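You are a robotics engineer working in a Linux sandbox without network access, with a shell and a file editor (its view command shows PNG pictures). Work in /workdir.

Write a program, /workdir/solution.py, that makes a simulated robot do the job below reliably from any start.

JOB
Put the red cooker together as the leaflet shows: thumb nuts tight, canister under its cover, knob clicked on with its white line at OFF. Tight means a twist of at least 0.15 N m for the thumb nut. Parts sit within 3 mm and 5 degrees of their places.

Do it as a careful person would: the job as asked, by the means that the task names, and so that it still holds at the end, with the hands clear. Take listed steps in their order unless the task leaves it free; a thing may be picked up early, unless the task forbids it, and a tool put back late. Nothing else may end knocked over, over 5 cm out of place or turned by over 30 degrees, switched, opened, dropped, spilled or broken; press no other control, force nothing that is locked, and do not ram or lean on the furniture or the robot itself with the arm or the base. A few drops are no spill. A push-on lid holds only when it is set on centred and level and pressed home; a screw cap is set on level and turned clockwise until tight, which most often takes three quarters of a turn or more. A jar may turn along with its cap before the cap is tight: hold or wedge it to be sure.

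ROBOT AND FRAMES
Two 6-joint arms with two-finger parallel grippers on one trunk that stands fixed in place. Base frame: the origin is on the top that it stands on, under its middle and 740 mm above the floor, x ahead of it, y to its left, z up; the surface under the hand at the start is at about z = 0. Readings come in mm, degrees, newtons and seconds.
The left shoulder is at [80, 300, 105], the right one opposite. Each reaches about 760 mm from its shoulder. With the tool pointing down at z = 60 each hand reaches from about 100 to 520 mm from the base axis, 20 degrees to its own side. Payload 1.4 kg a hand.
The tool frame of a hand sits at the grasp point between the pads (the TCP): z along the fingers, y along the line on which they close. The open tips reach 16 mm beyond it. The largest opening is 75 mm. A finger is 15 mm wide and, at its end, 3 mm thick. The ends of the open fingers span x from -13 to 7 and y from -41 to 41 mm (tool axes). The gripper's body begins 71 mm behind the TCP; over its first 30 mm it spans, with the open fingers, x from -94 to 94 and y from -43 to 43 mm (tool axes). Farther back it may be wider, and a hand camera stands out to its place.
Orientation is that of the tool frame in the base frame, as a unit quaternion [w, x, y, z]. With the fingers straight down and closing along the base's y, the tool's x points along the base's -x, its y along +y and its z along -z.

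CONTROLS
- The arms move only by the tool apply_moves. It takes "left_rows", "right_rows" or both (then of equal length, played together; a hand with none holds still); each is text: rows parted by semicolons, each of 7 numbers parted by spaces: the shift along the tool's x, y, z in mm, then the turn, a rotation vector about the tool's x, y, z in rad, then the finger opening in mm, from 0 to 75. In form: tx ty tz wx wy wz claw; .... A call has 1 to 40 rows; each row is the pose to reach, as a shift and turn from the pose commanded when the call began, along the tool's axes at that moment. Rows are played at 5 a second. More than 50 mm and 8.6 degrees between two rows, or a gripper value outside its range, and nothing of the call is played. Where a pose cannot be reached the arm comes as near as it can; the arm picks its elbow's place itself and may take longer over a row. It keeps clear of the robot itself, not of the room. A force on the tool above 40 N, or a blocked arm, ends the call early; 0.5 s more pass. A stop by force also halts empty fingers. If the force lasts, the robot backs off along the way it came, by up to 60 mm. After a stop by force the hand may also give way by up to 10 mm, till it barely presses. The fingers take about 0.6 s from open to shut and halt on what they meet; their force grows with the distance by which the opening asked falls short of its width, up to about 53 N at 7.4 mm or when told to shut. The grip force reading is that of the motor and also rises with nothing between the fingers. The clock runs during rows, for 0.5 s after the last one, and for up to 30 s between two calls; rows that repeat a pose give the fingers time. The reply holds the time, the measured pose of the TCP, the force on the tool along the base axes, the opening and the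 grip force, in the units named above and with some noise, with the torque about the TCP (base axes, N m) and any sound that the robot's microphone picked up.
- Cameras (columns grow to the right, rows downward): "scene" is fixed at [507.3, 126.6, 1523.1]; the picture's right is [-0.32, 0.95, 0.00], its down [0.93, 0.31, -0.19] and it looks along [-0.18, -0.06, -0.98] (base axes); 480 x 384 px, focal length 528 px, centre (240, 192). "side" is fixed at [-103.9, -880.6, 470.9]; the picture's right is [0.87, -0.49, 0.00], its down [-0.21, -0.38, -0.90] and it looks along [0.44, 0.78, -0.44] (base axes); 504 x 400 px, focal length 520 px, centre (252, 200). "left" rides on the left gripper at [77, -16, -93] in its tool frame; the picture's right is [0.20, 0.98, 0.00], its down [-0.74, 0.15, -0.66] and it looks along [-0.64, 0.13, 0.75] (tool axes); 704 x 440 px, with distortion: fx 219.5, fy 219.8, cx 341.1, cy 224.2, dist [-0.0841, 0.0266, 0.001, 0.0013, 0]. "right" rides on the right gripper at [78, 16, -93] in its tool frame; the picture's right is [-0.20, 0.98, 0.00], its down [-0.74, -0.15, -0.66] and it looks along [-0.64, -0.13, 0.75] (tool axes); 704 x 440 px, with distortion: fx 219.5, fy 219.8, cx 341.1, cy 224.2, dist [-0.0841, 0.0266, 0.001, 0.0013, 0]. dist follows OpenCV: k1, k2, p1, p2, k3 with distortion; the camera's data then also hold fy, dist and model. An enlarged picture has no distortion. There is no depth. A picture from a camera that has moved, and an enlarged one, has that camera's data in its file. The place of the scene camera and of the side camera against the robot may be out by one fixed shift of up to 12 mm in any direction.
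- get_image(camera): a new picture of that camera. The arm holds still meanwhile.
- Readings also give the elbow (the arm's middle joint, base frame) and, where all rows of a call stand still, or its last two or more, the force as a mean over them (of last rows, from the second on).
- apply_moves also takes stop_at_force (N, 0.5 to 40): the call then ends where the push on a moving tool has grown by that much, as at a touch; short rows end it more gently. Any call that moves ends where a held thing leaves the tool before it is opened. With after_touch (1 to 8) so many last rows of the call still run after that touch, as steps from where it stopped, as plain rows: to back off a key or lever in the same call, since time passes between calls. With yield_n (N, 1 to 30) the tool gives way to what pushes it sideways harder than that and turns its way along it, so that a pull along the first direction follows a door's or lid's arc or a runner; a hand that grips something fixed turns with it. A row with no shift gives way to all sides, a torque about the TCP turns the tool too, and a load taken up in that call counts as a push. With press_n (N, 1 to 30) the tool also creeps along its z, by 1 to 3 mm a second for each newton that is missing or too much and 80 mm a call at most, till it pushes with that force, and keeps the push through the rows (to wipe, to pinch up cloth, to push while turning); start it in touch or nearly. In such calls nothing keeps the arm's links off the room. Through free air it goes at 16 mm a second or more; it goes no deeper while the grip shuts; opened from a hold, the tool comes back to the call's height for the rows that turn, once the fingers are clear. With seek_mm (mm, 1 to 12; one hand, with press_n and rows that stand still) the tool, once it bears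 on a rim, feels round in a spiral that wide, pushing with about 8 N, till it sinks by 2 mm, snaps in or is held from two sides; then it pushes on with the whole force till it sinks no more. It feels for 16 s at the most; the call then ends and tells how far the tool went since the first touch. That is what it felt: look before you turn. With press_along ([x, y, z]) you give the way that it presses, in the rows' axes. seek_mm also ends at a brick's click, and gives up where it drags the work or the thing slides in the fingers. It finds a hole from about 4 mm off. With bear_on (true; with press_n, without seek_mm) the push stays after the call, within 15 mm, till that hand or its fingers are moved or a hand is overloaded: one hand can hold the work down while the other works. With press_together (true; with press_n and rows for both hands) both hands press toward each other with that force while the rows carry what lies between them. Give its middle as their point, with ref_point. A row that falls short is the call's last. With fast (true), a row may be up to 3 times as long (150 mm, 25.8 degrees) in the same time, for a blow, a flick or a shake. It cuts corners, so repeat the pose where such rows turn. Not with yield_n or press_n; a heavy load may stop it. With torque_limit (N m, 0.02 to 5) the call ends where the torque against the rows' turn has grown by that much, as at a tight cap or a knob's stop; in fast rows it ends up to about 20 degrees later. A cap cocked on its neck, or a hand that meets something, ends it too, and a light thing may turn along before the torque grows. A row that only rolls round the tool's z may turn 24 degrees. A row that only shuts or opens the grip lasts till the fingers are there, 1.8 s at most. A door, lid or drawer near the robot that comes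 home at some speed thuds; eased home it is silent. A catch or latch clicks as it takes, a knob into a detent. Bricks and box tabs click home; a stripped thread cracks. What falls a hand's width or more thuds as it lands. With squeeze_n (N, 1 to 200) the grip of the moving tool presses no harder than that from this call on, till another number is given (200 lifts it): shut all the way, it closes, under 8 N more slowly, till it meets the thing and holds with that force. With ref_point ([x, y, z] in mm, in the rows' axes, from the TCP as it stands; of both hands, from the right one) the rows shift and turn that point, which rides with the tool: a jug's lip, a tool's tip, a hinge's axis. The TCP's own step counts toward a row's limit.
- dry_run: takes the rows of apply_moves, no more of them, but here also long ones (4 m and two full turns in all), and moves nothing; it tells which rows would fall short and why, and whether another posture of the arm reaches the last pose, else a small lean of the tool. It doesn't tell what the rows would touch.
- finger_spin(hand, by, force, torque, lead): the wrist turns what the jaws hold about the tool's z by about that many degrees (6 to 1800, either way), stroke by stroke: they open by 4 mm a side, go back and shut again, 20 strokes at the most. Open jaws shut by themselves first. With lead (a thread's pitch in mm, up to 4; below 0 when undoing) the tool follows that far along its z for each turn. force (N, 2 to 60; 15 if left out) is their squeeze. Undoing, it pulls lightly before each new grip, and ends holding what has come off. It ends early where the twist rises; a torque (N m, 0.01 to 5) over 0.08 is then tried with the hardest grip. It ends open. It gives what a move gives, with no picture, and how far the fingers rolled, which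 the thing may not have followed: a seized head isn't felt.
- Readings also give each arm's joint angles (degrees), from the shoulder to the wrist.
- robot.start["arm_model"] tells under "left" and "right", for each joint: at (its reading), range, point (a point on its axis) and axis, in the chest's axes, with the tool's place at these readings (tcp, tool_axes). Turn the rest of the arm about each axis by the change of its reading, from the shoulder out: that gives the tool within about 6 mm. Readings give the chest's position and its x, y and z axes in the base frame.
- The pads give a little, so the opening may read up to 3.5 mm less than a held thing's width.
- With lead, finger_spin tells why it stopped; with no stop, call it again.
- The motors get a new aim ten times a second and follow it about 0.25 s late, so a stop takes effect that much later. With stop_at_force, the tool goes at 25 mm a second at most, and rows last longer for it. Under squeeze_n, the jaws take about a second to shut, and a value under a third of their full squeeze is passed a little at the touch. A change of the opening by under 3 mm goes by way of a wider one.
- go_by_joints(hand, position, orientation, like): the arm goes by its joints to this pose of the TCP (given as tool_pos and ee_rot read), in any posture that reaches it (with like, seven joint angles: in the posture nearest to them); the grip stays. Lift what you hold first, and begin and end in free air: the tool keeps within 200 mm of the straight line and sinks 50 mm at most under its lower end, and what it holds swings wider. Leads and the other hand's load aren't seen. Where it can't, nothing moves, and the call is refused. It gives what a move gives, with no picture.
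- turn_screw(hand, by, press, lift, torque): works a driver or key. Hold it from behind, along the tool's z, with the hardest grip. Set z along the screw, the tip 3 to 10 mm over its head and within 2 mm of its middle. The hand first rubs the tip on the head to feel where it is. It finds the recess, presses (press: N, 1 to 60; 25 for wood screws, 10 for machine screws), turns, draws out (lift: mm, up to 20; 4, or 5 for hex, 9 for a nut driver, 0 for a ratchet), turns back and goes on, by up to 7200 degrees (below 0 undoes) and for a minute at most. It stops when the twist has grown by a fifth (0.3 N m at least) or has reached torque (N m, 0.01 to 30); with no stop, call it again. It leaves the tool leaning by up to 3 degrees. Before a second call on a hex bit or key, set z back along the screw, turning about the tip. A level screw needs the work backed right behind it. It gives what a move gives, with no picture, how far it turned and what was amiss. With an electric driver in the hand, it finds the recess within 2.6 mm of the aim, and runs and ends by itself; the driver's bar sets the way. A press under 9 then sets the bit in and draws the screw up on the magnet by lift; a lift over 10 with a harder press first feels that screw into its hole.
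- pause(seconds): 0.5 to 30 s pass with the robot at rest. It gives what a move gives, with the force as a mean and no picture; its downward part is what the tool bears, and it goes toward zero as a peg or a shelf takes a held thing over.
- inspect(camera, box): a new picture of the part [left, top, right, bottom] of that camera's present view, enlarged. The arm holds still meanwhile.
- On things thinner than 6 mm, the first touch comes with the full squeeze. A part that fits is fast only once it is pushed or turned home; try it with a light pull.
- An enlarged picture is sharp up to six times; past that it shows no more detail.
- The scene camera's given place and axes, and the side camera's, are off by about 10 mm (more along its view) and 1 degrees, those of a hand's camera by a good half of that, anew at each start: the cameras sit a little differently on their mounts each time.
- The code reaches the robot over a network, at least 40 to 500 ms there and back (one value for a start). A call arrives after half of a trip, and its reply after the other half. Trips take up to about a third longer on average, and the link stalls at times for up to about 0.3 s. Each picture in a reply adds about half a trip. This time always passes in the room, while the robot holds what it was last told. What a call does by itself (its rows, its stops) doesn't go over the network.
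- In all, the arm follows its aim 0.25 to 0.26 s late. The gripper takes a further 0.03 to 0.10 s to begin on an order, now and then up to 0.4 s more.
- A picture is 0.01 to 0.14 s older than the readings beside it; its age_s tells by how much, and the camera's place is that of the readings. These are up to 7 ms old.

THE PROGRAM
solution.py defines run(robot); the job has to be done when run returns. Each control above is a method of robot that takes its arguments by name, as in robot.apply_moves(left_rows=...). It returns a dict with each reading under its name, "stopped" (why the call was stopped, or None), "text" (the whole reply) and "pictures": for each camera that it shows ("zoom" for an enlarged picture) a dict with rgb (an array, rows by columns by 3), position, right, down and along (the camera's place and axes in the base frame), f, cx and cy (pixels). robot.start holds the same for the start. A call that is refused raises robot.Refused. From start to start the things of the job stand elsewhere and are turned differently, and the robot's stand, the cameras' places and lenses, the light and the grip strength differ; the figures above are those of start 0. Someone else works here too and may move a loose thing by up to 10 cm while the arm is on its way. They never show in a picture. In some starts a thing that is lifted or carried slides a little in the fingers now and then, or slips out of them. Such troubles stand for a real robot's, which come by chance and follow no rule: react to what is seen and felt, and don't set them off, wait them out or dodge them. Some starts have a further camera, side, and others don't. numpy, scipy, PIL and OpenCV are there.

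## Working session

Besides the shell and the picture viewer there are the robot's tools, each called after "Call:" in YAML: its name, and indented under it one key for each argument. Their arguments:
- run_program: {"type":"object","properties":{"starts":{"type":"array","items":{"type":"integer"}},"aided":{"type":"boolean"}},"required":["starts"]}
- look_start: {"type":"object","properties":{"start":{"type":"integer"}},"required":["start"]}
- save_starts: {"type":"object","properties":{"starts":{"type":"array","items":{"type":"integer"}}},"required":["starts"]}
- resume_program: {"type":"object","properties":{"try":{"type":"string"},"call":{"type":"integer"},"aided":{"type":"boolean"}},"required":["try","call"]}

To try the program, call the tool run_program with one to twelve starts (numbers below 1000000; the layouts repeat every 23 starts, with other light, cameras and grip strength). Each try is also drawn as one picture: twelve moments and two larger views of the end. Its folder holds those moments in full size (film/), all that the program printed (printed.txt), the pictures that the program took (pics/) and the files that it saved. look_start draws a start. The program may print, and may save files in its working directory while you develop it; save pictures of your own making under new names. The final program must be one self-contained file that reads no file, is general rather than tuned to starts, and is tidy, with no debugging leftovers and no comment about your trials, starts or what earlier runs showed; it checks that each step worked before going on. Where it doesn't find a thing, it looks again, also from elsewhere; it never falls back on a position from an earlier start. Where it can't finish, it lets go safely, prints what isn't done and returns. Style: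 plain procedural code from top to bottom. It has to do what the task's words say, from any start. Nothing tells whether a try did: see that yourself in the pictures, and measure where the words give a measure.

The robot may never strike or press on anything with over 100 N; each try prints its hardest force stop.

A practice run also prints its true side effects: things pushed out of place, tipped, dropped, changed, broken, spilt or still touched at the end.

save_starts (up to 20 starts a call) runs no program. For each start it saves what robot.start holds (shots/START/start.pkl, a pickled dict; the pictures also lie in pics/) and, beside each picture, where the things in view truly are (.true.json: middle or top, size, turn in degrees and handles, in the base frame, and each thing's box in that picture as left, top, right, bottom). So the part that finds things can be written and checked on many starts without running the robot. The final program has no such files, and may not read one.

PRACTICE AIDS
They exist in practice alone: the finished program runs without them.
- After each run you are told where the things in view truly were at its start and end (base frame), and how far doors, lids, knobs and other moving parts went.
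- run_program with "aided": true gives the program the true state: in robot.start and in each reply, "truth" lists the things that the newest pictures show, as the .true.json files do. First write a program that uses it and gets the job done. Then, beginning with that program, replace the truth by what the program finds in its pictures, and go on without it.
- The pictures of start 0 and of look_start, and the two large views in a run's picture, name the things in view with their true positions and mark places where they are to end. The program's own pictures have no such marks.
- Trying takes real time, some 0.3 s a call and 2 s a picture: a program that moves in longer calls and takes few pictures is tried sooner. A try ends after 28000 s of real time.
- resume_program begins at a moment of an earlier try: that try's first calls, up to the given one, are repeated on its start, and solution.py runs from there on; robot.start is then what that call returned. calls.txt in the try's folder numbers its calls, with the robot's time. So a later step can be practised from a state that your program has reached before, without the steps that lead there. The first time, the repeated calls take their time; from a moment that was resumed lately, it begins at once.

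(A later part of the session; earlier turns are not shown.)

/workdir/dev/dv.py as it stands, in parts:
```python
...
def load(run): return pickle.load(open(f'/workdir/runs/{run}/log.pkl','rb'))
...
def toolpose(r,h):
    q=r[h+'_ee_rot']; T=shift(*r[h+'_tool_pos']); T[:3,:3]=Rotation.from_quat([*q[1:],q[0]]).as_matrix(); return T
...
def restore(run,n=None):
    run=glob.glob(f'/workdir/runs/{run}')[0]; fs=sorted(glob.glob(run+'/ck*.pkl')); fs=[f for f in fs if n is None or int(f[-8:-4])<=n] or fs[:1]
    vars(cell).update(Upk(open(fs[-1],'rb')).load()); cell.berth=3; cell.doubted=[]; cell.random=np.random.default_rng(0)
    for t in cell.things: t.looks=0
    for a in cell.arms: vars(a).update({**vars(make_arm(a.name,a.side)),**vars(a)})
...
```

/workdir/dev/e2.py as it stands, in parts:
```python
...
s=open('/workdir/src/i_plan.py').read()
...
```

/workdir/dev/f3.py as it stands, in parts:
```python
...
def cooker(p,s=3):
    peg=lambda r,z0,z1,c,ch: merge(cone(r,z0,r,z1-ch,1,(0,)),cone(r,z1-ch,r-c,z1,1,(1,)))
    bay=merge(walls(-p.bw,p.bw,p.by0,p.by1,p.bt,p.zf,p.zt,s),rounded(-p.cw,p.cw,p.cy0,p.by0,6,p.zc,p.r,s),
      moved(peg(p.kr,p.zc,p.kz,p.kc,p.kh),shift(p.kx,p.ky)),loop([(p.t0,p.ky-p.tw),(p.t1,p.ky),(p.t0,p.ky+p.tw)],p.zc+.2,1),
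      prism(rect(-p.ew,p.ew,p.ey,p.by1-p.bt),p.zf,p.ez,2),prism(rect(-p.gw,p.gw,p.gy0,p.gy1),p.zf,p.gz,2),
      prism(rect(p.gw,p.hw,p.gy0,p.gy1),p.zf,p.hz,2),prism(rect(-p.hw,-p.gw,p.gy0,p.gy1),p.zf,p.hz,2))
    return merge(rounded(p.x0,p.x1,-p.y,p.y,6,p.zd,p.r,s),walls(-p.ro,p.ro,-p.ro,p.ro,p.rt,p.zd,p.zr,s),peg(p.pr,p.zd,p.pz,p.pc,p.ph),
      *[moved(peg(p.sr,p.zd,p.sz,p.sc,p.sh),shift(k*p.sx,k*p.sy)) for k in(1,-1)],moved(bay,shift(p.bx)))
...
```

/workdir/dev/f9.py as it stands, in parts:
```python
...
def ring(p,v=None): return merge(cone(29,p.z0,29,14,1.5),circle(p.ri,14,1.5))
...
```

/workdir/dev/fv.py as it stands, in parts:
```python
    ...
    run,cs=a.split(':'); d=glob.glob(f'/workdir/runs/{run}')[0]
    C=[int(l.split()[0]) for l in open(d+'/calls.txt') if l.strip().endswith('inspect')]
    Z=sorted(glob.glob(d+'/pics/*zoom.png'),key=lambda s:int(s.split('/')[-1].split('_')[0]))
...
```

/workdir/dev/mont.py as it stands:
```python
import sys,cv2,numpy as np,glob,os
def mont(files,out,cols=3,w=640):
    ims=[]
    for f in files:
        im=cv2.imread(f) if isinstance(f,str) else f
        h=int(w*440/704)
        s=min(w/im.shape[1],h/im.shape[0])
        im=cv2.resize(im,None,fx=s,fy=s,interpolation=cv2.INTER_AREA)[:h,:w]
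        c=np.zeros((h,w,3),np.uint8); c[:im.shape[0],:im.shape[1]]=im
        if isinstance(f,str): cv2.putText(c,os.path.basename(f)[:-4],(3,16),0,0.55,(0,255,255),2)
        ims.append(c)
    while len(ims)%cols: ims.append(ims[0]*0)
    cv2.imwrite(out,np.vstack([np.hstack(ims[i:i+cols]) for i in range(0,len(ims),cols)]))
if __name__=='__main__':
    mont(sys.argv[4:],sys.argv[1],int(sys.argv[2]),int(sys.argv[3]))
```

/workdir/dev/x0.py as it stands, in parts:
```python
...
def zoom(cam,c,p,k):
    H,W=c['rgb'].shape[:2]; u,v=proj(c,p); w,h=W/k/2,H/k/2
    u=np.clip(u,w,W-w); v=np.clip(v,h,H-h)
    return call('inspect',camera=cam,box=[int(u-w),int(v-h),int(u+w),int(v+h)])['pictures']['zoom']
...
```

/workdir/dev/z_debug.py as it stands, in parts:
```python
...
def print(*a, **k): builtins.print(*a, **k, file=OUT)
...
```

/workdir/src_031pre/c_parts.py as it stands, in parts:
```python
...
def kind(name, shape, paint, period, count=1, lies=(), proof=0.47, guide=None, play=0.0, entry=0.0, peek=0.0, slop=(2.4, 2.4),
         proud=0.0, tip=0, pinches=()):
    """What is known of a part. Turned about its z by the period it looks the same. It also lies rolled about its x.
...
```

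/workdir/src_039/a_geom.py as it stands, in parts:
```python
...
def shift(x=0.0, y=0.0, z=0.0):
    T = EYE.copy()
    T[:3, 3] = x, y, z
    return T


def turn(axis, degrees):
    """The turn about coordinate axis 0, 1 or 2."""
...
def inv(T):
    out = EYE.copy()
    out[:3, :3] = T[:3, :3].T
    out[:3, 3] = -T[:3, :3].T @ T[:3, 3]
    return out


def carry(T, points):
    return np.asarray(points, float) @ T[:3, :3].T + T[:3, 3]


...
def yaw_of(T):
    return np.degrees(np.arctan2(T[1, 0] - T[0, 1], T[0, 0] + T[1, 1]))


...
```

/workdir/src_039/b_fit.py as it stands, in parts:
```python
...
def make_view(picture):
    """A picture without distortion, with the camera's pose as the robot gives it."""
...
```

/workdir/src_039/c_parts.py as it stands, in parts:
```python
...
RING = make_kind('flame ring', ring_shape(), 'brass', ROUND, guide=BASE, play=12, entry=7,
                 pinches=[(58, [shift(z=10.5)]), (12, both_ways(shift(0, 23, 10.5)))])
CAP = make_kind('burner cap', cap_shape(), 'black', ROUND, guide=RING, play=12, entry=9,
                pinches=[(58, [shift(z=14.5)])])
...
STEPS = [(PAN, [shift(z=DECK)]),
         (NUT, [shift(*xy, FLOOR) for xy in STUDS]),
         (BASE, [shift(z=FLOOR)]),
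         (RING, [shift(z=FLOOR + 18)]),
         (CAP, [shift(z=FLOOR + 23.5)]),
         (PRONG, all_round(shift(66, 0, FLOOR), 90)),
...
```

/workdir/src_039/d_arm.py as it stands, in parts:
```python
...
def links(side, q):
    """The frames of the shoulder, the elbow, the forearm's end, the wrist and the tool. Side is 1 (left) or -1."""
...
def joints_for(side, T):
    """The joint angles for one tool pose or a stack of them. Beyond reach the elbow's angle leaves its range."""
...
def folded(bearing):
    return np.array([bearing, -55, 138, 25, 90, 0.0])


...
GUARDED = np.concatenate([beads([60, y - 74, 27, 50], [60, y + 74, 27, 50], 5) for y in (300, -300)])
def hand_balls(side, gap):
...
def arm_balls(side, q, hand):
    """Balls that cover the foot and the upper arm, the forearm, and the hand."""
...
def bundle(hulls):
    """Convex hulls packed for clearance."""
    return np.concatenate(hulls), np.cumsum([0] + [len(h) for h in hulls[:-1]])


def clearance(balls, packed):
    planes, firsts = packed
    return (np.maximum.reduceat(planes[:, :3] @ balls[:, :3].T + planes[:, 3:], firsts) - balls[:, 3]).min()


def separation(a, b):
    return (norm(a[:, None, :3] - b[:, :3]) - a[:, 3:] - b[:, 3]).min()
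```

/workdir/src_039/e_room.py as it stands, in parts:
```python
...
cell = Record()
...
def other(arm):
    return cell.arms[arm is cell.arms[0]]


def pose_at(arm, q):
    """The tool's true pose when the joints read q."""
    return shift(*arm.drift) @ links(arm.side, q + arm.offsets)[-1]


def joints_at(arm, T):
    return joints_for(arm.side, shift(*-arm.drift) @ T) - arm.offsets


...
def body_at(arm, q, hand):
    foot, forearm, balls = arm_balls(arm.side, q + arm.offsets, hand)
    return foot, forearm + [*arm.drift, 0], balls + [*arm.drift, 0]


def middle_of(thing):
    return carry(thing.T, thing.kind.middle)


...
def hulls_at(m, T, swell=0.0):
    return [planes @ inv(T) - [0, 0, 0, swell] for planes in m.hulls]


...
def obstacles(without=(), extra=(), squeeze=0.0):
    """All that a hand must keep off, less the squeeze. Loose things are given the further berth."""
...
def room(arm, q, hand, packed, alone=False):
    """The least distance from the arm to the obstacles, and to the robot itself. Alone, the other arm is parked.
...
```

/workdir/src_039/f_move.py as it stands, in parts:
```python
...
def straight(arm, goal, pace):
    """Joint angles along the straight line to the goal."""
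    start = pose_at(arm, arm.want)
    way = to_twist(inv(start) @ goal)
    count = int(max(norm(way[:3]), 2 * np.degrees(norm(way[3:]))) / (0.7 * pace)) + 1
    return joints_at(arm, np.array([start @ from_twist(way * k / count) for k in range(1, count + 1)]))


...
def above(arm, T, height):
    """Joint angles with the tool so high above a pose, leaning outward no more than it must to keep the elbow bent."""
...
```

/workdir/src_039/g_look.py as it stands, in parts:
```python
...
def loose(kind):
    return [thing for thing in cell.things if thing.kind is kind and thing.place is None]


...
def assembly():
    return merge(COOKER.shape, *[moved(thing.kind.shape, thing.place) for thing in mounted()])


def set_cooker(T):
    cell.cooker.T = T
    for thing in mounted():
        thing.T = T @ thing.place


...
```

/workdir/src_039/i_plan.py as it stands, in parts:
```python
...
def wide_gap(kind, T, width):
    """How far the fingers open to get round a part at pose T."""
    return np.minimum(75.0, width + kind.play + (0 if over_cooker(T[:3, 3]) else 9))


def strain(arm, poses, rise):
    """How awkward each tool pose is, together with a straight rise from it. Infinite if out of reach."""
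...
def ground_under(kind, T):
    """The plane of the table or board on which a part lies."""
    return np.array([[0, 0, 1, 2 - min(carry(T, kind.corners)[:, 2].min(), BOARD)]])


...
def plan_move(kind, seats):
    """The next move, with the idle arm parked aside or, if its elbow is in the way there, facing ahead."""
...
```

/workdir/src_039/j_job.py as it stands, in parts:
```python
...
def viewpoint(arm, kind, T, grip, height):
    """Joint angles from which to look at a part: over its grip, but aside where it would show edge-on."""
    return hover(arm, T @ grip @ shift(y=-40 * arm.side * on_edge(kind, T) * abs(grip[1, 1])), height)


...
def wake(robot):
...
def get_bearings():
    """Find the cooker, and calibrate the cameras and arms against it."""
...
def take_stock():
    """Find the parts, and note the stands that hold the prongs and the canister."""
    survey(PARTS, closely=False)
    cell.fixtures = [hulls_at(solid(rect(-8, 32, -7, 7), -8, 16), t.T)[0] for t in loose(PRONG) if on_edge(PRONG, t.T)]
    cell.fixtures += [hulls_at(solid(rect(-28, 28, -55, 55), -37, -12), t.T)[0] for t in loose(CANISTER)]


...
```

View /workdir/tmp/a.png

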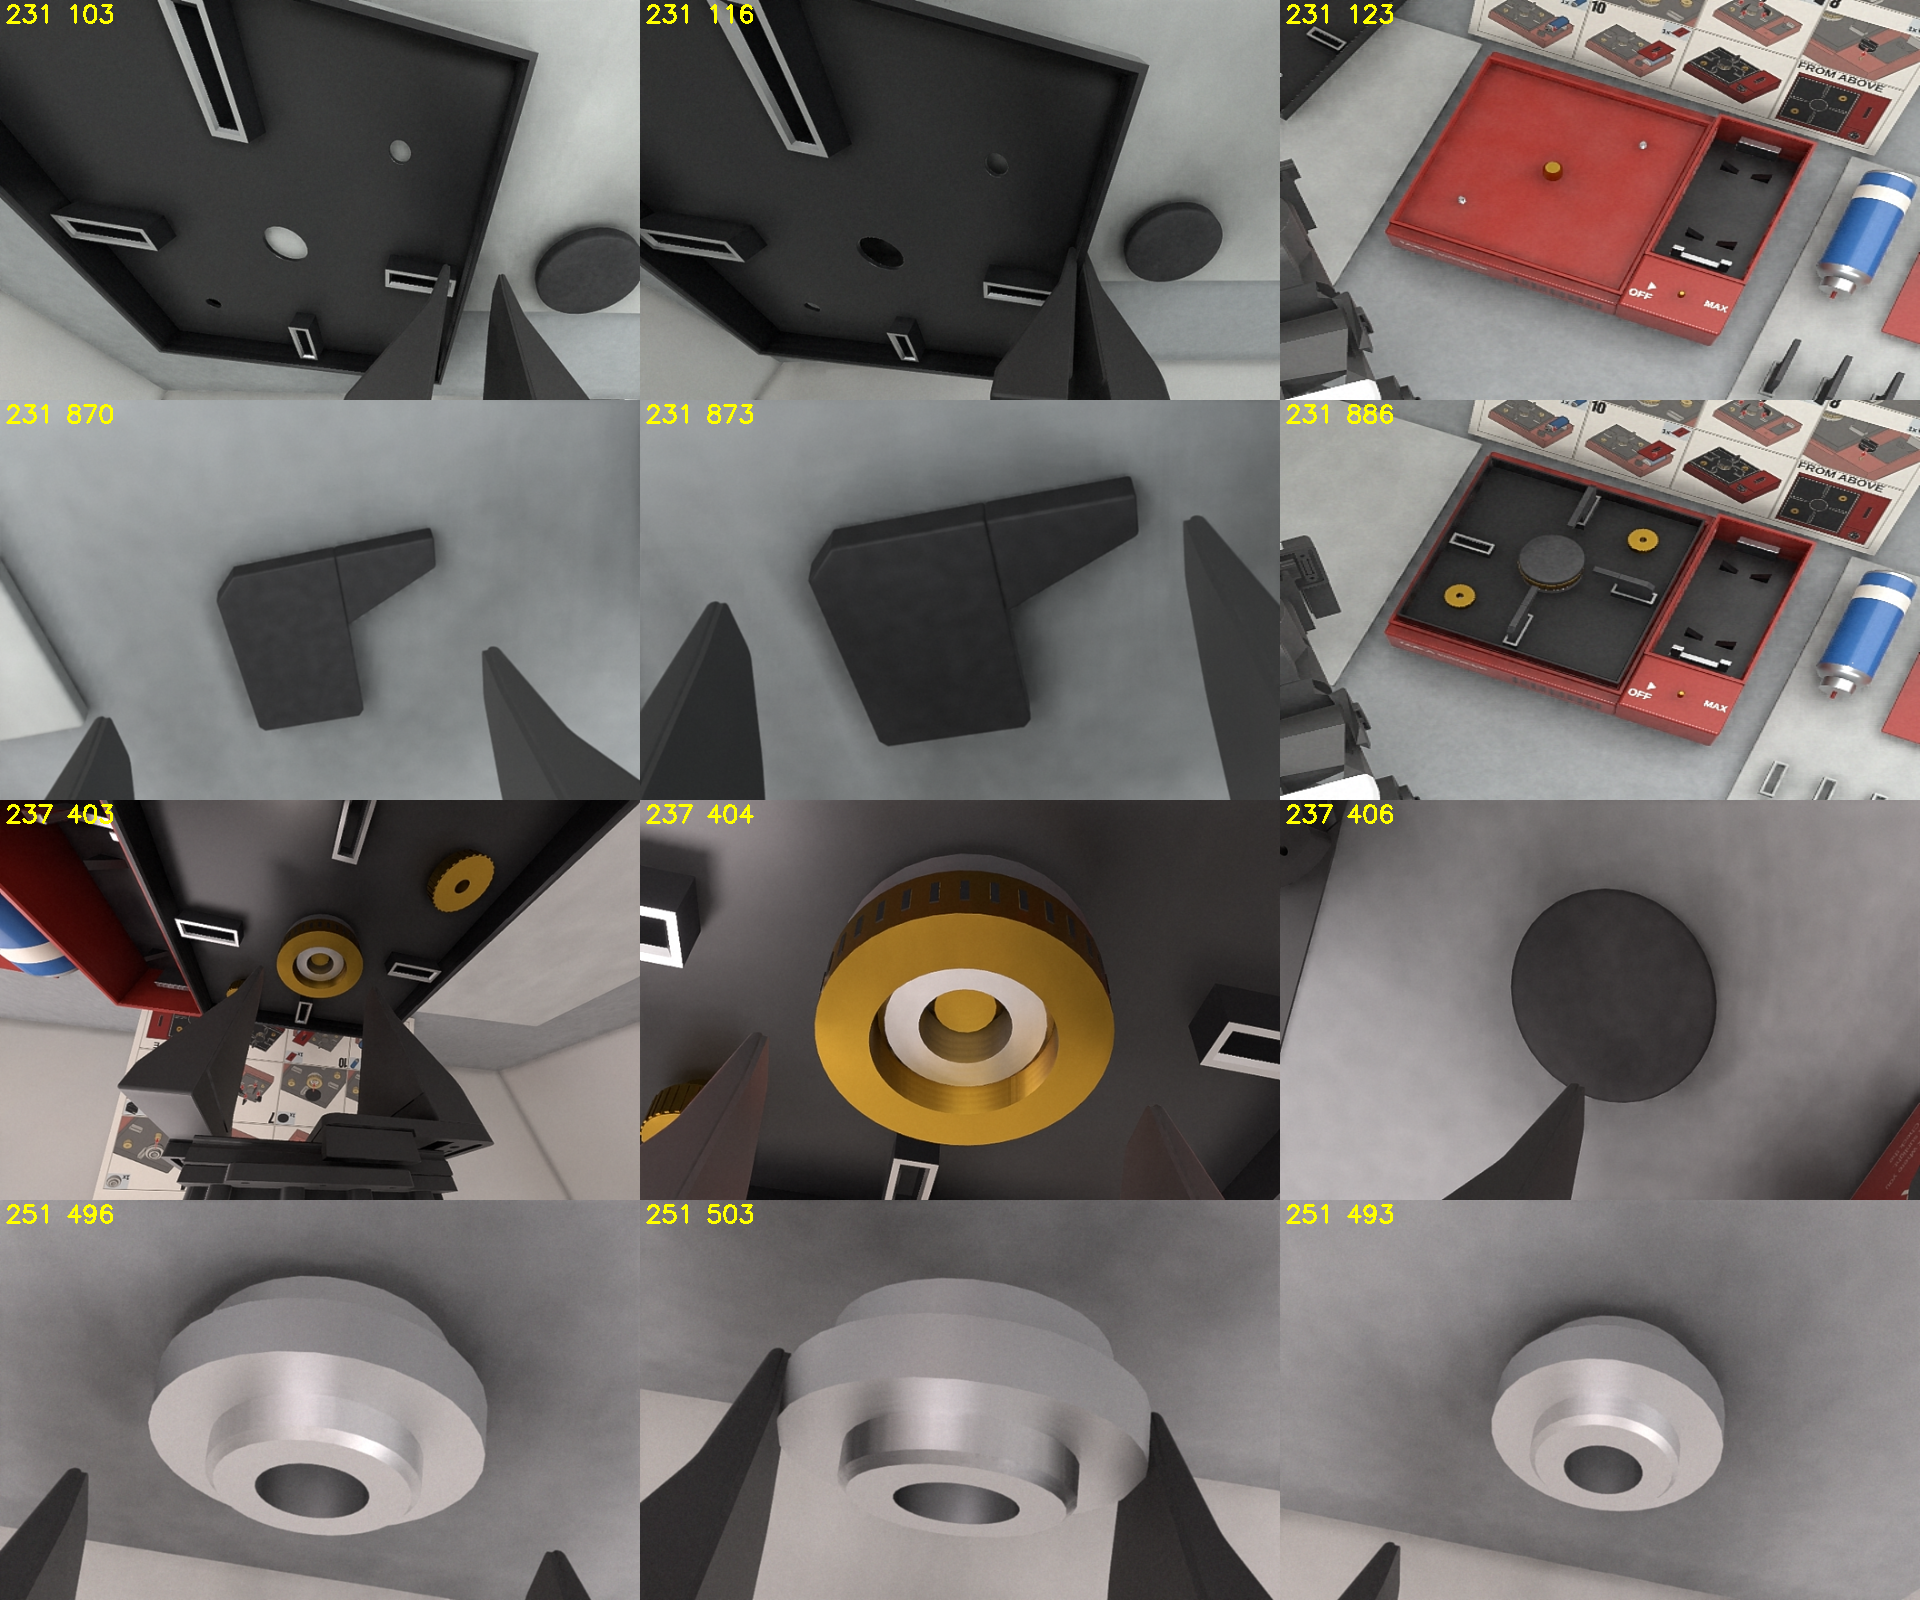

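```bash
cd /workdir; cat > solution.py <<'E'
def run(robot):
    print(robot.start['text'])
    for c in 'scene', 'left':
        robot.get_image(camera=c)
    if 'side' in robot.start.get('pictures', {}):
        robot.get_image(camera='side')
E
```

```text
(no output)
```

Call:
save_starts:
  starts: [267,237,231]

```text
shots/267: start.pkl, pics/000_scene.true.json, pics/000_right.true.json, pics/000_left.true.json, pics/000_side.true.json
shots/237: start.pkl, pics/000_scene.true.json, pics/000_right.true.json, pics/000_left.true.json, pics/000_side.true.json
shots/231: start.pkl, pics/000_scene.true.json, pics/000_right.true.json, pics/000_left.true.json, pics/000_side.true.json
```

```bash
cd /workdir/dev; cat > replay.py <<'E'
"""offline replay of the calibration and stock-taking of a final-build run: replay.py run start"""
from dv import *
import dv,json,io
class Pk(pickle.Pickler):
    def persistent_id(self,o):
        if isinstance(o,Record) and hasattr(o,'paint'): return o.name
        if isinstance(o,Fake): return 'robot'
run,n=sys.argv[1:3]; d=f'/workdir/runs/{run}_start{n}'
Z=sorted(glob.glob(d+'/pics/*zoom.png'),key=lambda s:int(s.split('/')[-1].split('_')[0]))
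class Fake:
    Refused=KeyError
    def __init__(s): s.start=pickle.load(open(f'../shots/{n}/start.pkl','rb')); s.k=0
    def inspect(s,camera,box):
        j=json.load(open(Z[s.k][:-3]+'json')); j['rgb']=cv2.imread(Z[s.k])[...,::-1].copy(); s.k+=1
        assert (camera=='scene')==(j['position'][2]>800),(s.k,camera)
        return dict(pictures=dict(zoom=j))
def play(arm,aims,pace=30,**o):
    arm.aim=arm.read=np.array(aims[-1]); return True
vars(dv).update(play=play,ask=lambda *a,**k:None)
wake(Fake()); get_bearings()
try: take_stock()
except AssertionError as e: print('diverged',e)
for a in cell.arms: print(a.name,a.offsets,a.drift)
print([(t.kind.name,middle_of(t).round()) for t in cell.things])
b=io.BytesIO(); Pk(b).dump(vars(cell)); open(d+'/ck0001.pkl','wb').write(b.getvalue())
E
nohup sh -c "python3 replay.py 039 267 > ../tmp/r267.txt 2>&1; python3 replay.py 039 231 > ../tmp/r231.txt 2>&1" >/dev/null 2>&1 &
nohup python3 replay.py 039 237 > ../tmp/r237.txt 2>&1 &
sleep 5; cat ../tmp/r2*.txt
```

```text
(no output)
```

Call:
resume_program:
  try: "039_start231"
  call: 117

```text
start 231: the program ran to its end; ended at 290 s after 2 calls; force stops 0; side effects: none; picture: runs/041_start231/film.png
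truly, at the start (base frame, mm): red cooker middle [395.0, 238.0, 42.0], turned -90.0 degrees; drip pan middle [494.0, 626.0, 19.0], turned -11.0 degrees; burner base middle [117.0, 446.0, 13.0], turned 100.0 degrees; flame ring middle [144.0, 574.0, 7.0], turned -97.0 degrees; burner cap middle [322.0, 640.0, 16.0], turned 104.0 degrees; pot prong middle [272.0, 13.0, 34.0], turned 180.0 degrees; pot prong middle [272.0, -34.0, 34.0], turned 180.0 degrees; pot prong middle [272.0, -81.0, 34.0], turned 180.0 degrees; pot prong middle [272.0, -128.0, 34.0], turned 180.0 degrees; blue gas canister middle [440.0, 1.0, 37.0], turned -90.0 degrees; canister cover middle [440.0, -102.0, 21.0], turned -90.0 degrees; thumb nut middle [387.0, -266.0, 9.0], turned 84.0 degrees; thumb nut middle [414.0, -311.0, 9.0], turned -90.0 degrees; control knob middle [126.0, -185.0, 13.0], turned -180.0 degrees; slotted draining board middle [375.0, -87.0, 13.0], turned -90.0 degrees; cooker leaflet middle [650.0, 233.0, 133.0], turned -90.0 degrees
truly, at the end (base frame, mm): red cooker middle [395.0, 238.0, 42.0], turned -90.0 degrees; drip pan middle [500.0, 637.0, 19.0], turned -11.0 degrees; burner base middle [117.0, 446.0, 13.0], turned 100.0 degrees; flame ring middle [144.0, 574.0, 7.0], turned -97.0 degrees; burner cap middle [322.0, 640.0, 16.0], turned 104.0 degrees; pot prong middle [272.0, 13.0, 34.0], turned 180.0 degrees; pot prong middle [272.0, -34.0, 34.0], turned 180.0 degrees; pot prong middle [272.0, -81.0, 34.0], turned 180.0 degrees; pot prong middle [272.0, -128.0, 34.0], turned 180.0 degrees; blue gas canister middle [440.0, 1.0, 37.0], turned -90.0 degrees; canister cover middle [440.0, -102.0, 21.0], turned -90.0 degrees; thumb nut middle [387.0, -266.0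, 9.0], turned 84.0 degrees; thumb nut middle [414.0, -311.0, 9.0], turned -90.0 degrees; control knob middle [126.0, -185.0, 13.0], turned -180.0 degrees; grey draining board middle [375.0, 553.0, 4.0], turned -90.0 degrees; green t-shirt middle [564.0, -585.0, 35.0], its own corners (two of the hem, then the upper outer ends) [[483.0, -580.0, 2.0], [559.0, -562.0, 1.0], [580.0, -683.0, 1.0], [503.0, -512.0, 3.0]], the middle of its top edge [656.0, -638.0, 2.0], 17% lying open
time_s: 289.0
left_tool_pos: [409.6, 568.6, 210.1]
left_ee_rot: [0.185, -0.551, 0.813, 0.032]
left_force: [-5.4, -3.8, -5.7]
left_moment: [-0.11, 0.0, -0.06]
left_finger_gap: 0.0
left_grasp_force: 39.0
left_joint angles: [-39.7, 34.5, 0.0, 39.3, 84.6, 91.6, 28.3]
left_elbow: [191.0, 408.1, 322.9]
right_tool_pos: [239.1, -479.2, 225.7]
right_ee_rot: [0.539, 0.315, 0.749, -0.223]
right_force: [0.2, 0.3, -0.5]
right_moment: [0.0, 0.03, 0.0]
right_finger_gap: 75.1
right_grasp_force: 0.2
right_joint angles: [-44.8, -55.1, 0.0, 138.3, 25.5, 90.5, 0.5]
right_elbow: [-79.0, -161.9, 255.8]
left joints allow a turn about the tool's z of: [150.0, -90.0]
chest position: [0.1, -0.0, 104.9]
chest axes: [[1.0, 0.0, 0.0], [0.0, 1.0, 0.0], [0.0, 0.0, 1.0]]
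stopped in row 12 (left hand): the held thing left the tool; the commanded pose is now the measured one
```

```bash
cd /workdir; cat tmp/r2*.txt; ls runs | tail -3
```

```text
left [ 0.15 -0.15  0.15 -2.28  0.53 -1.64] [-9.46 -0.81  0.92]
right [ 0.05  0.43 -0.09 -5.71 -1.39 -0.7 ] [-23.89  -4.99   1.27]
[('cooker', array([403., 227.,  47.])), ('drip pan', array([443., 629.,  17.])), ('canister cover', array([ 461., -102.,   13.])), ('gas canister', array([425.,  -2.,  27.])), ('flame ring', array([ 73., 544.,  12.])), ('thumb nut', array([ 434., -308.,   13.])), ('thumb nut', array([ 410., -196.,   13.])), ('burner cap', array([178., 293.,  11.])), ('pot prong', array([ 250., -126.,   30.])), ('pot prong', array([251., -79.,  30.])), ('pot prong', array([252., -32.,  30.])), ('pot prong', array([253.,  15.,  31.])), ('control knob', array([ 240., -225.,   17.])), ('burner base', array([123., 681.,  16.]))]
left [-0.07  0.19  0.08 -1.54  0.42 -0.38] [-5.04 -1.12  1.53]
right [ 0.96 -0.24  0.11  1.96  3.95 -2.16] [ 7.06  6.23 -3.34]
[('cooker', array([368.,  26.,  47.])), ('drip pan', array([418., 468.,  17.])), ('canister cover', array([ 431., -314.,    3.])), ('gas canister', array([ 432., -207.,   35.])), ('flame ring', array([ 37., 166.,  10.])), ('thumb nut', array([ 410., -491.,   13.])), ('thumb nut', array([ 461., -494.,   13.])), ('burner cap', array([253., 298.,  12.])), ('pot prong', array([ 260., -330.,   30.])), ('pot prong', array([ 261., -283.,   30.])), ('pot prong', array([ 264., -236.,   30.])), ('pot prong', array([ 265., -189.,   30.])), ('control knob', array([ 275., -507.,   17.])), ('burner base', array([214., 449.,  17.]))]
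039_start267
039_start275
041_start231
```

```bash
cd /workdir/dev; cat > p69.py <<'E'
from dv import *
import time
restore('039_start267',1)
for kind,seats in STEPS:
    if kind is RING: break
    Ls=loose(kind)
    for i,s in enumerate(seats): Ls[i].place=s
set_cooker(cell.cooker.T); ring=loose(RING)[0]; end=cell.cooker.T@seats[0]
def parts(arm,q,hand,packed):
    foot, forearm, balls = body_at(arm, q, hand)
    moving, mate = np.r_[forearm, balls], other(arm)
    mate_balls = np.concatenate(body_at(mate, mate.parked, mate.open_hand[::2]))
    mate_balls[:, 3] += np.where(mate_balls[:, 2] > 110, 42, 20)
    read_foot, _, read_hand = arm_balls(arm.side, q, arm.open_hand)
    wrist = turn(2, arm.side * q[0]) @ shift(-60, -300 * arm.side) @ links(arm.side, q)[3]
    return np.array([clearance(np.r_[foot[-2:], moving], packed),separation(foot, balls) + 8, separation(read_foot, read_hand) + 6, separation(GUARDED, read_hand),separation(moving, mate_balls), wrist[0, 3] - 30])
for pos in ((37,166,3),(33,166,0),(30,172,0),(36,174,0),(28,164,0)):
  ring.T=shift(*pos)
  for arm,b in ((cell.arms[0],-45),(cell.arms[1],0),(cell.arms[1],20),(cell.arms[1],-90),(cell.arms[1],50)):
    other(arm).parked=folded(b)
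    packed=obstacles([ring],[ground_under(RING,ring.T)])
    poses=(ring.T@RING.spins)[:,None]@RING.grips; c=strain(arm,poses,12); out=[]
    for s,g in zip(*np.nonzero(np.isfinite(c))):
        q=joints_at(arm,poses[s,g]); p=parts(arm,q,hand_balls(arm.side,wide_gap(RING,ring.T,RING.widths[g])),packed)
        out.append((min(p[0]+8,p[1:].min()) if p[0]>-1.5 else -99,round(c[s,g],1),RING.widths[g],p.round(),q.round()))
    out.sort(key=lambda o:-o[0])
    print(pos,arm.name,b,sum(o[0]>0 for o in out),*out[0][1:],flush=True)
print(len(RING.spins),RING.play)
E
nohup python3 p69.py > ../tmp/p69.txt 2>&1 &
sleep 1
```

```text
(no output)
```

Call:
resume_program:
  try: "039_start237"
  call: 407

```text
start 237: the program ran to its end; ended at 1034 s after 2 calls; force stops 1, the hardest at 52 N; side effects: gs pan is still touched; picture: runs/042_start237/film.png
truly, at the start (base frame, mm): red cooker middle [397.0, 226.0, 42.0], turned -92.0 degrees; drip pan middle [442.0, 627.0, 19.0], turned 6.0 degrees; burner base middle [124.0, 684.0, 13.0], turned 83.0 degrees; flame ring middle [73.0, 547.0, 7.0], turned -121.0 degrees; burner cap middle [178.0, 295.0, 8.0], turned 165.0 degrees; pot prong middle [250.0, 14.0, 34.0], turned 178.0 degrees; pot prong middle [248.0, -33.0, 34.0], turned 178.0 degrees; pot prong middle [247.0, -80.0, 34.0], turned 178.0 degrees; pot prong middle [246.0, -127.0, 34.0], turned 178.0 degrees; blue gas canister middle [417.0, -3.0, 37.0], turned -92.0 degrees; canister cover middle [456.0, -104.0, 21.0], turned 84.0 degrees; thumb nut middle [405.0, -197.0, 17.0], turned 42.0 degrees; thumb nut middle [431.0, -311.0, 9.0], turned -66.0 degrees; control knob middle [234.0, -229.0, 18.0], turned 65.0 degrees; cooker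 leaflet middle [643.0, 256.0, 133.0], turned -90.0 degrees; slotted draining board middle [350.0, -89.0, 13.0], turned -92.0 degrees
truly, at the end (base frame, mm): red cooker middle [395.0, 227.0, 42.0], turned -92.0 degrees; drip pan middle [397.0, 273.0, 71.0], turned -92.0 degrees; burner base middle [397.0, 274.0, 76.0], turned 2.0 degrees; flame ring middle [396.0, 273.0, 88.0], turned 141.0 degrees; burner cap middle [178.0, 295.0, 8.0], turned 165.0 degrees; pot prong middle [250.0, 14.0, 34.0], turned 178.0 degrees; pot prong middle [248.0, -33.0, 34.0], turned 178.0 degrees; pot prong middle [247.0, -80.0, 34.0], turned 178.0 degrees; pot prong middle [246.0, -127.0, 34.0], turned 178.0 degrees; blue gas canister middle [417.0, -3.0, 37.0], turned -92.0 degrees; canister cover middle [456.0, -104.0, 21.0], turned 84.0 degrees; thumb nut middle [337.0, 338.0, 72.0], turned 103.0 degrees; thumb nut middle [457.0, 210.0, 72.0], turned -63.0 degrees; control knob middle [234.0, -229.0, 18.0], turned 65.0 degrees; grey draining board middle [354.0, 543.0, 4.0], turned -89.0 degrees; slotted draining board middle [350.0, -89.0, 13.0], turned -92.0 degrees
time_s: 1034.2
left_tool_pos: [211.0, 296.2, 52.7]
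left_ee_rot: [-0.102, 0.556, 0.81, 0.153]
left_force: [-7.0, -2.0, 12.9]
left_moment: [-1.2, -1.43, -0.59]
left_finger_gap: 74.3
left_grasp_force: 0.0
left_joint angles: [31.7, -9.2, 0.0, 136.3, 64.1, 108.1, -35.5]
left_elbow: [41.1, 312.1, 365.9]
right_tool_pos: [240.1, -481.6, 230.5]
right_ee_rot: [0.54, 0.31, 0.748, -0.228]
right_force: [0.5, 0.1, 0.8]
right_moment: [0.03, 0.01, 0.0]
right_finger_gap: 39.9
right_grasp_force: 0.0
right_joint angles: [-45.0, -54.5, 0.0, 137.6, 25.0, 90.4, -0.2]
right_elbow: [-78.2, -162.1, 258.1]
left joints allow a turn about the tool's z of: [50.0, -20.0]
chest position: [0.1, -0.1, 105.1]
chest axes: [[1.0, 0.0, 0.0001], [0.0, 1.0, 0.0001], [-0.0001, -0.0001, 1.0]]
stops so far: 1, the hardest at 52 N
stopped in row 9 (left hand): the force on the tool passed its limit at 52 N (the readings are from after the stop); the commanded pose is now the measured one
```

```bash
cd /workdir; cp tmp/final_039.py solution.py; cat tmp/p69.txt; ls runs | tail -1; ls runs/$(ls runs | tail -1)/pics; sed -n 105,141p src/c_parts.py
```

```text
(37, 166, 3) left -45 2 0.0 12 [  1.  11.   7.   5. 108. 208.] [121.  12. 129.  69.  97. -12.]
(37, 166, 3) right 0 3 0.3 12 [  0. 230. 222.   7.  11. 374.] [ 98.  26.  97.  32. 114.  50.]
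(37, 166, 3) right 20 5 1.1 12 [ -0. 209. 203.   4.  15. 390.] [  99.   35.   83.   59.   91. -108.]
(37, 166, 3) right -90 0 0.5 12 [  6. 207. 198. -18. -34. 420.] [77. 47. 72. 66. 57. 78.]
(37, 166, 3) right 50 3 1.1 12 [ -0. 209. 203.   4.   9. 390.] [  99.   35.   83.   59.   91. -108.]
(33, 166, 0) left -45 2 0.0 12 [ -0.  22.  16.  10. 105. 221.] [122.  18. 126.  71.  97. -10.]
(33, 166, 0) right 0 4 0.2 12 [  6. 226. 219.   8.   3. 384.] [ 97.  29.  93.  37. 109.  51.]
(33, 166, 0) right 20 6 1.4 12 [  6. 207. 200.   5.   6. 396.] [  97.   37.   80.   62.   86. -110.]
(33, 166, 0) right -90 0 0.5 12 [  6. 207. 199. -18. -30. 419.] [77. 47. 73. 65. 57. 79.]
(33, 166, 0) right 50 3 1.4 12 [  6. 207. 200.   5.  14. 396.] [  97.   37.   80.   62.   86. -110.]
(30, 172, 0) left -45 2 0.0 12 [ -0.  18.  12.   4. 112. 217.] [124.  18. 127.  71.  96.  -9.]
(30, 172, 0) right 0 0 0.6 12 [  6. 237. 229.  -2.  21. 356.] [ 87.  22. 110.  12.  55. -35.]
(30, 172, 0) right 20 1 1.4 12 [  6. 206. 199.   3.   1. 402.] [  97.   38.   77.   63.   86. -109.]
(30, 172, 0) right -90 0 0.5 12 [  6. 207. 198. -24. -35. 424.] [78. 48. 70. 66. 57. 79.]
(30, 172, 0) right 50 2 1.4 12 [  6. 206. 199.   3.   7. 402.] [  97.   38.   77.   63.   86. -109.]
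(36, 174, 0) left -45 1 0.0 12 [ -0.  14.  10.   2. 112. 212.] [123.  17. 128.  70.  97. -10.]
(36, 174, 0) right 0 1 0.3 12 [  3. 230. 222.   3.   3. 382.] [ 98.  28.  95.  32. 114.  50.]
(36, 174, 0) right 20 0 1.2 12 [  0. 209. 202.  -1.   7. 398.] [  99.   37.   81.   59.   91. -108.]
(36, 174, 0) right -90 0 0.5 12 [  6. 206. 197. -26. -35. 428.] [77. 49. 69. 67. 57. 78.]
(36, 174, 0) right 50 0 1.2 12 [  0. 209. 202.  -1.   9. 398.] [  99.   37.   81.   59.   91. -108.]
(28, 164, 0) left -45 4 0.0 12 [  6.  14.  10.  12. 108. 214.] [123.  14. 128.  69.  96. -11.]
(28, 164, 0) right 0 11 0.2 12 [  6. 226. 219.  13.   6. 383.] [ 97.  29.  93.  37. 110.  51.]
(28, 164, 0) right 20 16 1.3 12 [  4. 207. 200.  10.   9. 394.] [  98.   36.   80.   62.   86. -109.]
(28, 164, 0) right -90 0 0.5 12 [  6. 208. 200. -16. -33. 416.] [78. 46. 74. 64. 57. 79.]
(28, 164, 0) right 50 12 1.3 12 [  4. 207. 200.  10.  13. 394.] [  98.   36.   80.   62.   86. -109.]
24 12
042_start237
457_scene.json
457_scene.png
458_left.json
458_left.png
    at the height peek over its seat and engages at the height entry, from as far off as the slop (along its x
    and y). Until it is screwed or pressed home, it stands proud by so much. The fingers open by play to let go
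    of it, and with up to tip degrees of lean it then rights itself. Its pinches come in groups, each with its width
    there, the best first.
    """
    middle = (shape.points.min(0) + shape.points.max(0)) / 2
    outline = np.concatenate([edges_from(shape, eye).points for eye in ([900, 600, 300], [-900, -600, 300])])
    corners = outline[ConvexHull(outline).vertices]
    rests = [turn(0, roll) @ shift(*-middle) for roll in (0, *lies)]
    grips = [(grip_at(pinch, lean), width, ((lean - 8) / 22) ** 2 + rank ** 1.5)
             for rank, (width, group) in enumerate(pinches) for pinch in group for lean in LEANS]
    poses, widths, dislike = [np.array([grip[k] for grip in grips]) for k in range(3)]
    return Record(name=name, shape=shape, paint=paint, period=period, count=count, proof=proof, guide=guide, play=play,
                  entry=entry, peek=peek or entry + 12, slop=slop, proud=proud, tip=tip,
                  middle=middle, corners=corners, radius=norm(corners - middle).max(),
                  rests=[shift(z=-carry(T, corners)[:, 2].min()) @ T for T in rests],
                  spins=np.array(all_round(EYE, period)), grips=poses, widths=widths, dislike=dislike)


def from_aside(height, rolls, out=0.0):
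    """Pinches along a part's x, for when it lies rolled about that axis."""
    return both_ways(*[shift(z=height) @ turn(0, -roll) @ shift(z=out) @ ACROSS for roll in rolls])


ACROSS = turn(2, 90)
COOKER = make_kind('cooker', cooker_shape(), 'red', 360, proof=0.3)
PAN = make_kind('drip pan', pan_shape(), 'black', 180, guide=COOKER, play=12, entry=13, peek=16,
                pinches=[(2, both_ways(*[turn(2, a) @ shift(x, 104, 14.5) for a in (0, 90) for x in (-26, 26)]))])
NUT = make_kind('thumb nut', nut_shape(), 'brass', ROUND, count=2, lies=(90, 180, 54), proof=0.44, guide=COOKER,
                play=14, entry=9.5, tip=25, slop=(1.2, 1.2), proud=6.3,
                pinches=[(26, [shift(z=13)]), (26, [shift(z=12.5) @ turn(1, roll) for roll in (90, -90)])])
BASE = make_kind('burner base', base_shape(), 'steel', ROUND, guide=COOKER, play=12, entry=19,
                 pinches=[(56, [shift(z=13.5)])])
RING = make_kind('flame ring', ring_shape(), 'brass', ROUND, guide=BASE, play=12, entry=7,
                 pinches=[(58, [shift(z=10.5)]), (12, both_ways(shift(0, 23, 10.5)))])
CAP = make_kind('burner cap', cap_shape(), 'black', ROUND, guide=RING, play=12, entry=9,
                pinches=[(58, [shift(z=14.5)])])
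```

```bash
cd /workdir/dev; cat > p70.py <<'E'
from dv import *
import json
restore('039_start237',1)
for kind,seats in STEPS:
    if kind is CAP: break
    Ls=loose(kind)
    for i,s in enumerate(seats): Ls[i].place=s
print(cell.cooker.T[:3,3],yaw_of(cell.cooker.T))
set_cooker(cell.cooker.T); cap=loose(CAP)[0]; arm=cell.arms[0]
r=dict(left_tool_pos=[211.0, 296.2, 52.7],left_ee_rot=[-0.102, 0.556, 0.81, 0.153])
q=joints_for(1,toolpose(r,'left')); print(q,pose_at(arm,q))
hand=hand_balls(1,75); P=bundle(hulls_at(assembly(),cell.cooker.T))
def rep(q):
    f,fa,b=body_at(arm,q,hand); c=np.array([clearance(x[None],P) for x in b]); k=c.argmin(); cf=np.array([clearance(x[None],P) for x in fa])
    print(pose_at(arm,q)[:3,3].round(),q.round(),'hand',c[k].round(1),hand[k].round(),b[k].round(),'forearm',cf.min().round(1),np.round(room(arm,q,hand,obstacles([cap]),True)))
rep(q)
p=plan_move(CAP,seats); print(p.arm.name,p.cost,p.seated); cap.T=p.start; arm.gap=75; cell.reply['left_finger_gap']=75
h=viewpoint(arm,CAP,cap.T,p.grip,55); rep(h)
d='/workdir/runs/039_start237'
C=[int(l.split()[0]) for l in open(d+'/calls.txt') if l.strip().endswith('inspect')]
Z=dict(zip(C,sorted(glob.glob(d+'/pics/*zoom.png'),key=lambda s:int(s.split('/')[-1].split('_')[0]))))
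j=json.load(open(Z[406][:-3]+'json')); j['rgb']=cv2.imread(Z[406]); v=make_view(j); q406=joints_for(1,v.T@inv(arm.given_mount)); print('at 406'); rep(q406)
depth = carry(cap.T, CAP.corners)[:, 2].max() - carry(cap.T @ p.grip, [0, 0, 16])[2]
near=above(arm,cap.T@p.grip,min(depth,20)+8); arm.want=h
for x in straight(arm,pose_at(arm,near),12): rep(x)
rep(joints_at(arm,cap.T@p.grip))
for c in [c for c in C if 412<c<440]:
    j=json.load(open(Z[c][:-3]+'json'))
    if j['position'][2]<600:
        j['rgb']=v.rgb; print(c,end=' '); rep(joints_for(1,make_view(j).T@inv(arm.given_mount)))
E
python3 p70.py
```

```text
[399.81 274.06   0.  ] -92.04772242337307
[ 31.69  -9.17 136.32  64.12 108.08 -35.45] [[ -0.34   0.94   0.04 210.21]
 [  0.89   0.31   0.35 292.35]
 [  0.31   0.16  -0.94  51.45]
 [  0.     0.     0.     1.  ]]
[210. 292.  51.] [ 32.  -9. 136.  64. 108. -35.] hand -6.7 [-95.  48. -56.  13.] [286. 204.  82.  13.] forearm 59.7 [-7. 21.]
left 4.341075255705283 True
[189. 290.  83.] [ 31. -10. 130.  78. 102. -37.] hand 10.3 [-95.  48. -56.  13.] [269. 203. 103.  13.] forearm 82.5 [10. 10.]
at 406
[224. 287.  81.] [ 27.  -3. 124.  76. 103. -41.] hand 7.2 [-95.  48. -56.  13.] [304. 200. 102.  13.] forearm 71.0 [ 7. 43.]
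[187. 290.  75.] [ 31.  -9. 131.  76. 102. -37.] hand 12.3 [-95.  48. -56.  13.] [267. 203.  95.  13.] forearm 74.4 [12.  7.]
[185. 291.  67.] [ 32.  -9. 133.  74. 102. -37.] hand 8.3 [-95.  48. -56.  13.] [265. 203.  87.  13.] forearm 66.3 [8. 5.]
[183. 291.  59.] [ 32.  -9. 135.  72. 102. -36.] hand 10.3 [-95.  48. -56.  13.] [263. 203.  79.  13.] forearm 58.3 [10.  3.]
[181. 291.  51.] [ 32.  -8. 137.  70. 102. -36.] hand 6.5 [-95.  48. -56.  13.] [261. 203.  71.  13.] forearm 50.2 [6. 1.]
[179. 291.  43.] [ 32.  -8. 138.  68. 102. -36.] hand 2.7 [-95.  48. -56.  13.] [259. 203.  63.  13.] forearm 42.9 [3. 1.]
[179. 291.  28.] [ 32.  -6. 140.  64. 102. -36.] hand 2.7 [-95.  48. -56.  13.] [259. 203.  48.  13.] forearm 27.9 [3. 3.]
417 [195. 300.  76.] [-33.  -6. 131.  76.  72.  43.] hand 12.6 [-95. -48. -56.  13.] [268. 396.  86.  13.] forearm 63.9 [13. 10.]
420 [177. 296.  35.] [-35.  -6. 141.  66.  73.  41.] hand 19.4 [-95. -48. -56.  13.] [249. 393.  45.  13.] forearm 22.1 [19. -6.]
426 [179. 300.  42.] [-35.  -7. 139.  68.  73.  41.] hand 17.8 [-95. -48. -56.  13.] [251. 397.  54.  13.] forearm 31.5 [18. -5.]
428 [397. 274. 146.] [ 23.  16.  90.  79. 115. -81.] hand 34.2 [ -4. -39.  14.   2.] [361. 287. 132.   2.] forearm 137.9 [ 34. 182.]
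429 [397. 274. 145.] [ 23.  16.  90.  79. 115. -81.] hand 34.1 [ -4. -39.  14.   2.] [361. 287. 132.   2.] forearm 137.9 [ 34. 182.]
431 [399. 275. 130.] [ 22.  17.  93.  76. 115. -82.] hand 18.6 [ -4. -39.  14.   2.] [362. 288. 116.   2.] forearm 122.5 [ 19. 185.]
432 [399. 275. 129.] [ 22.  17.  93.  76. 115. -82.] hand 18.2 [ -4. -39.  14.   2.] [362. 289. 116.   2.] forearm 122.1 [ 18. 185.]
439 [397. 276. 111.] [ 23.  17.  97.  72. 116. -81.] hand 4.1 [-4. 39. 14.  2.] [435. 268.  97.   2.] forearm 100.2 [  4. 188.]
```

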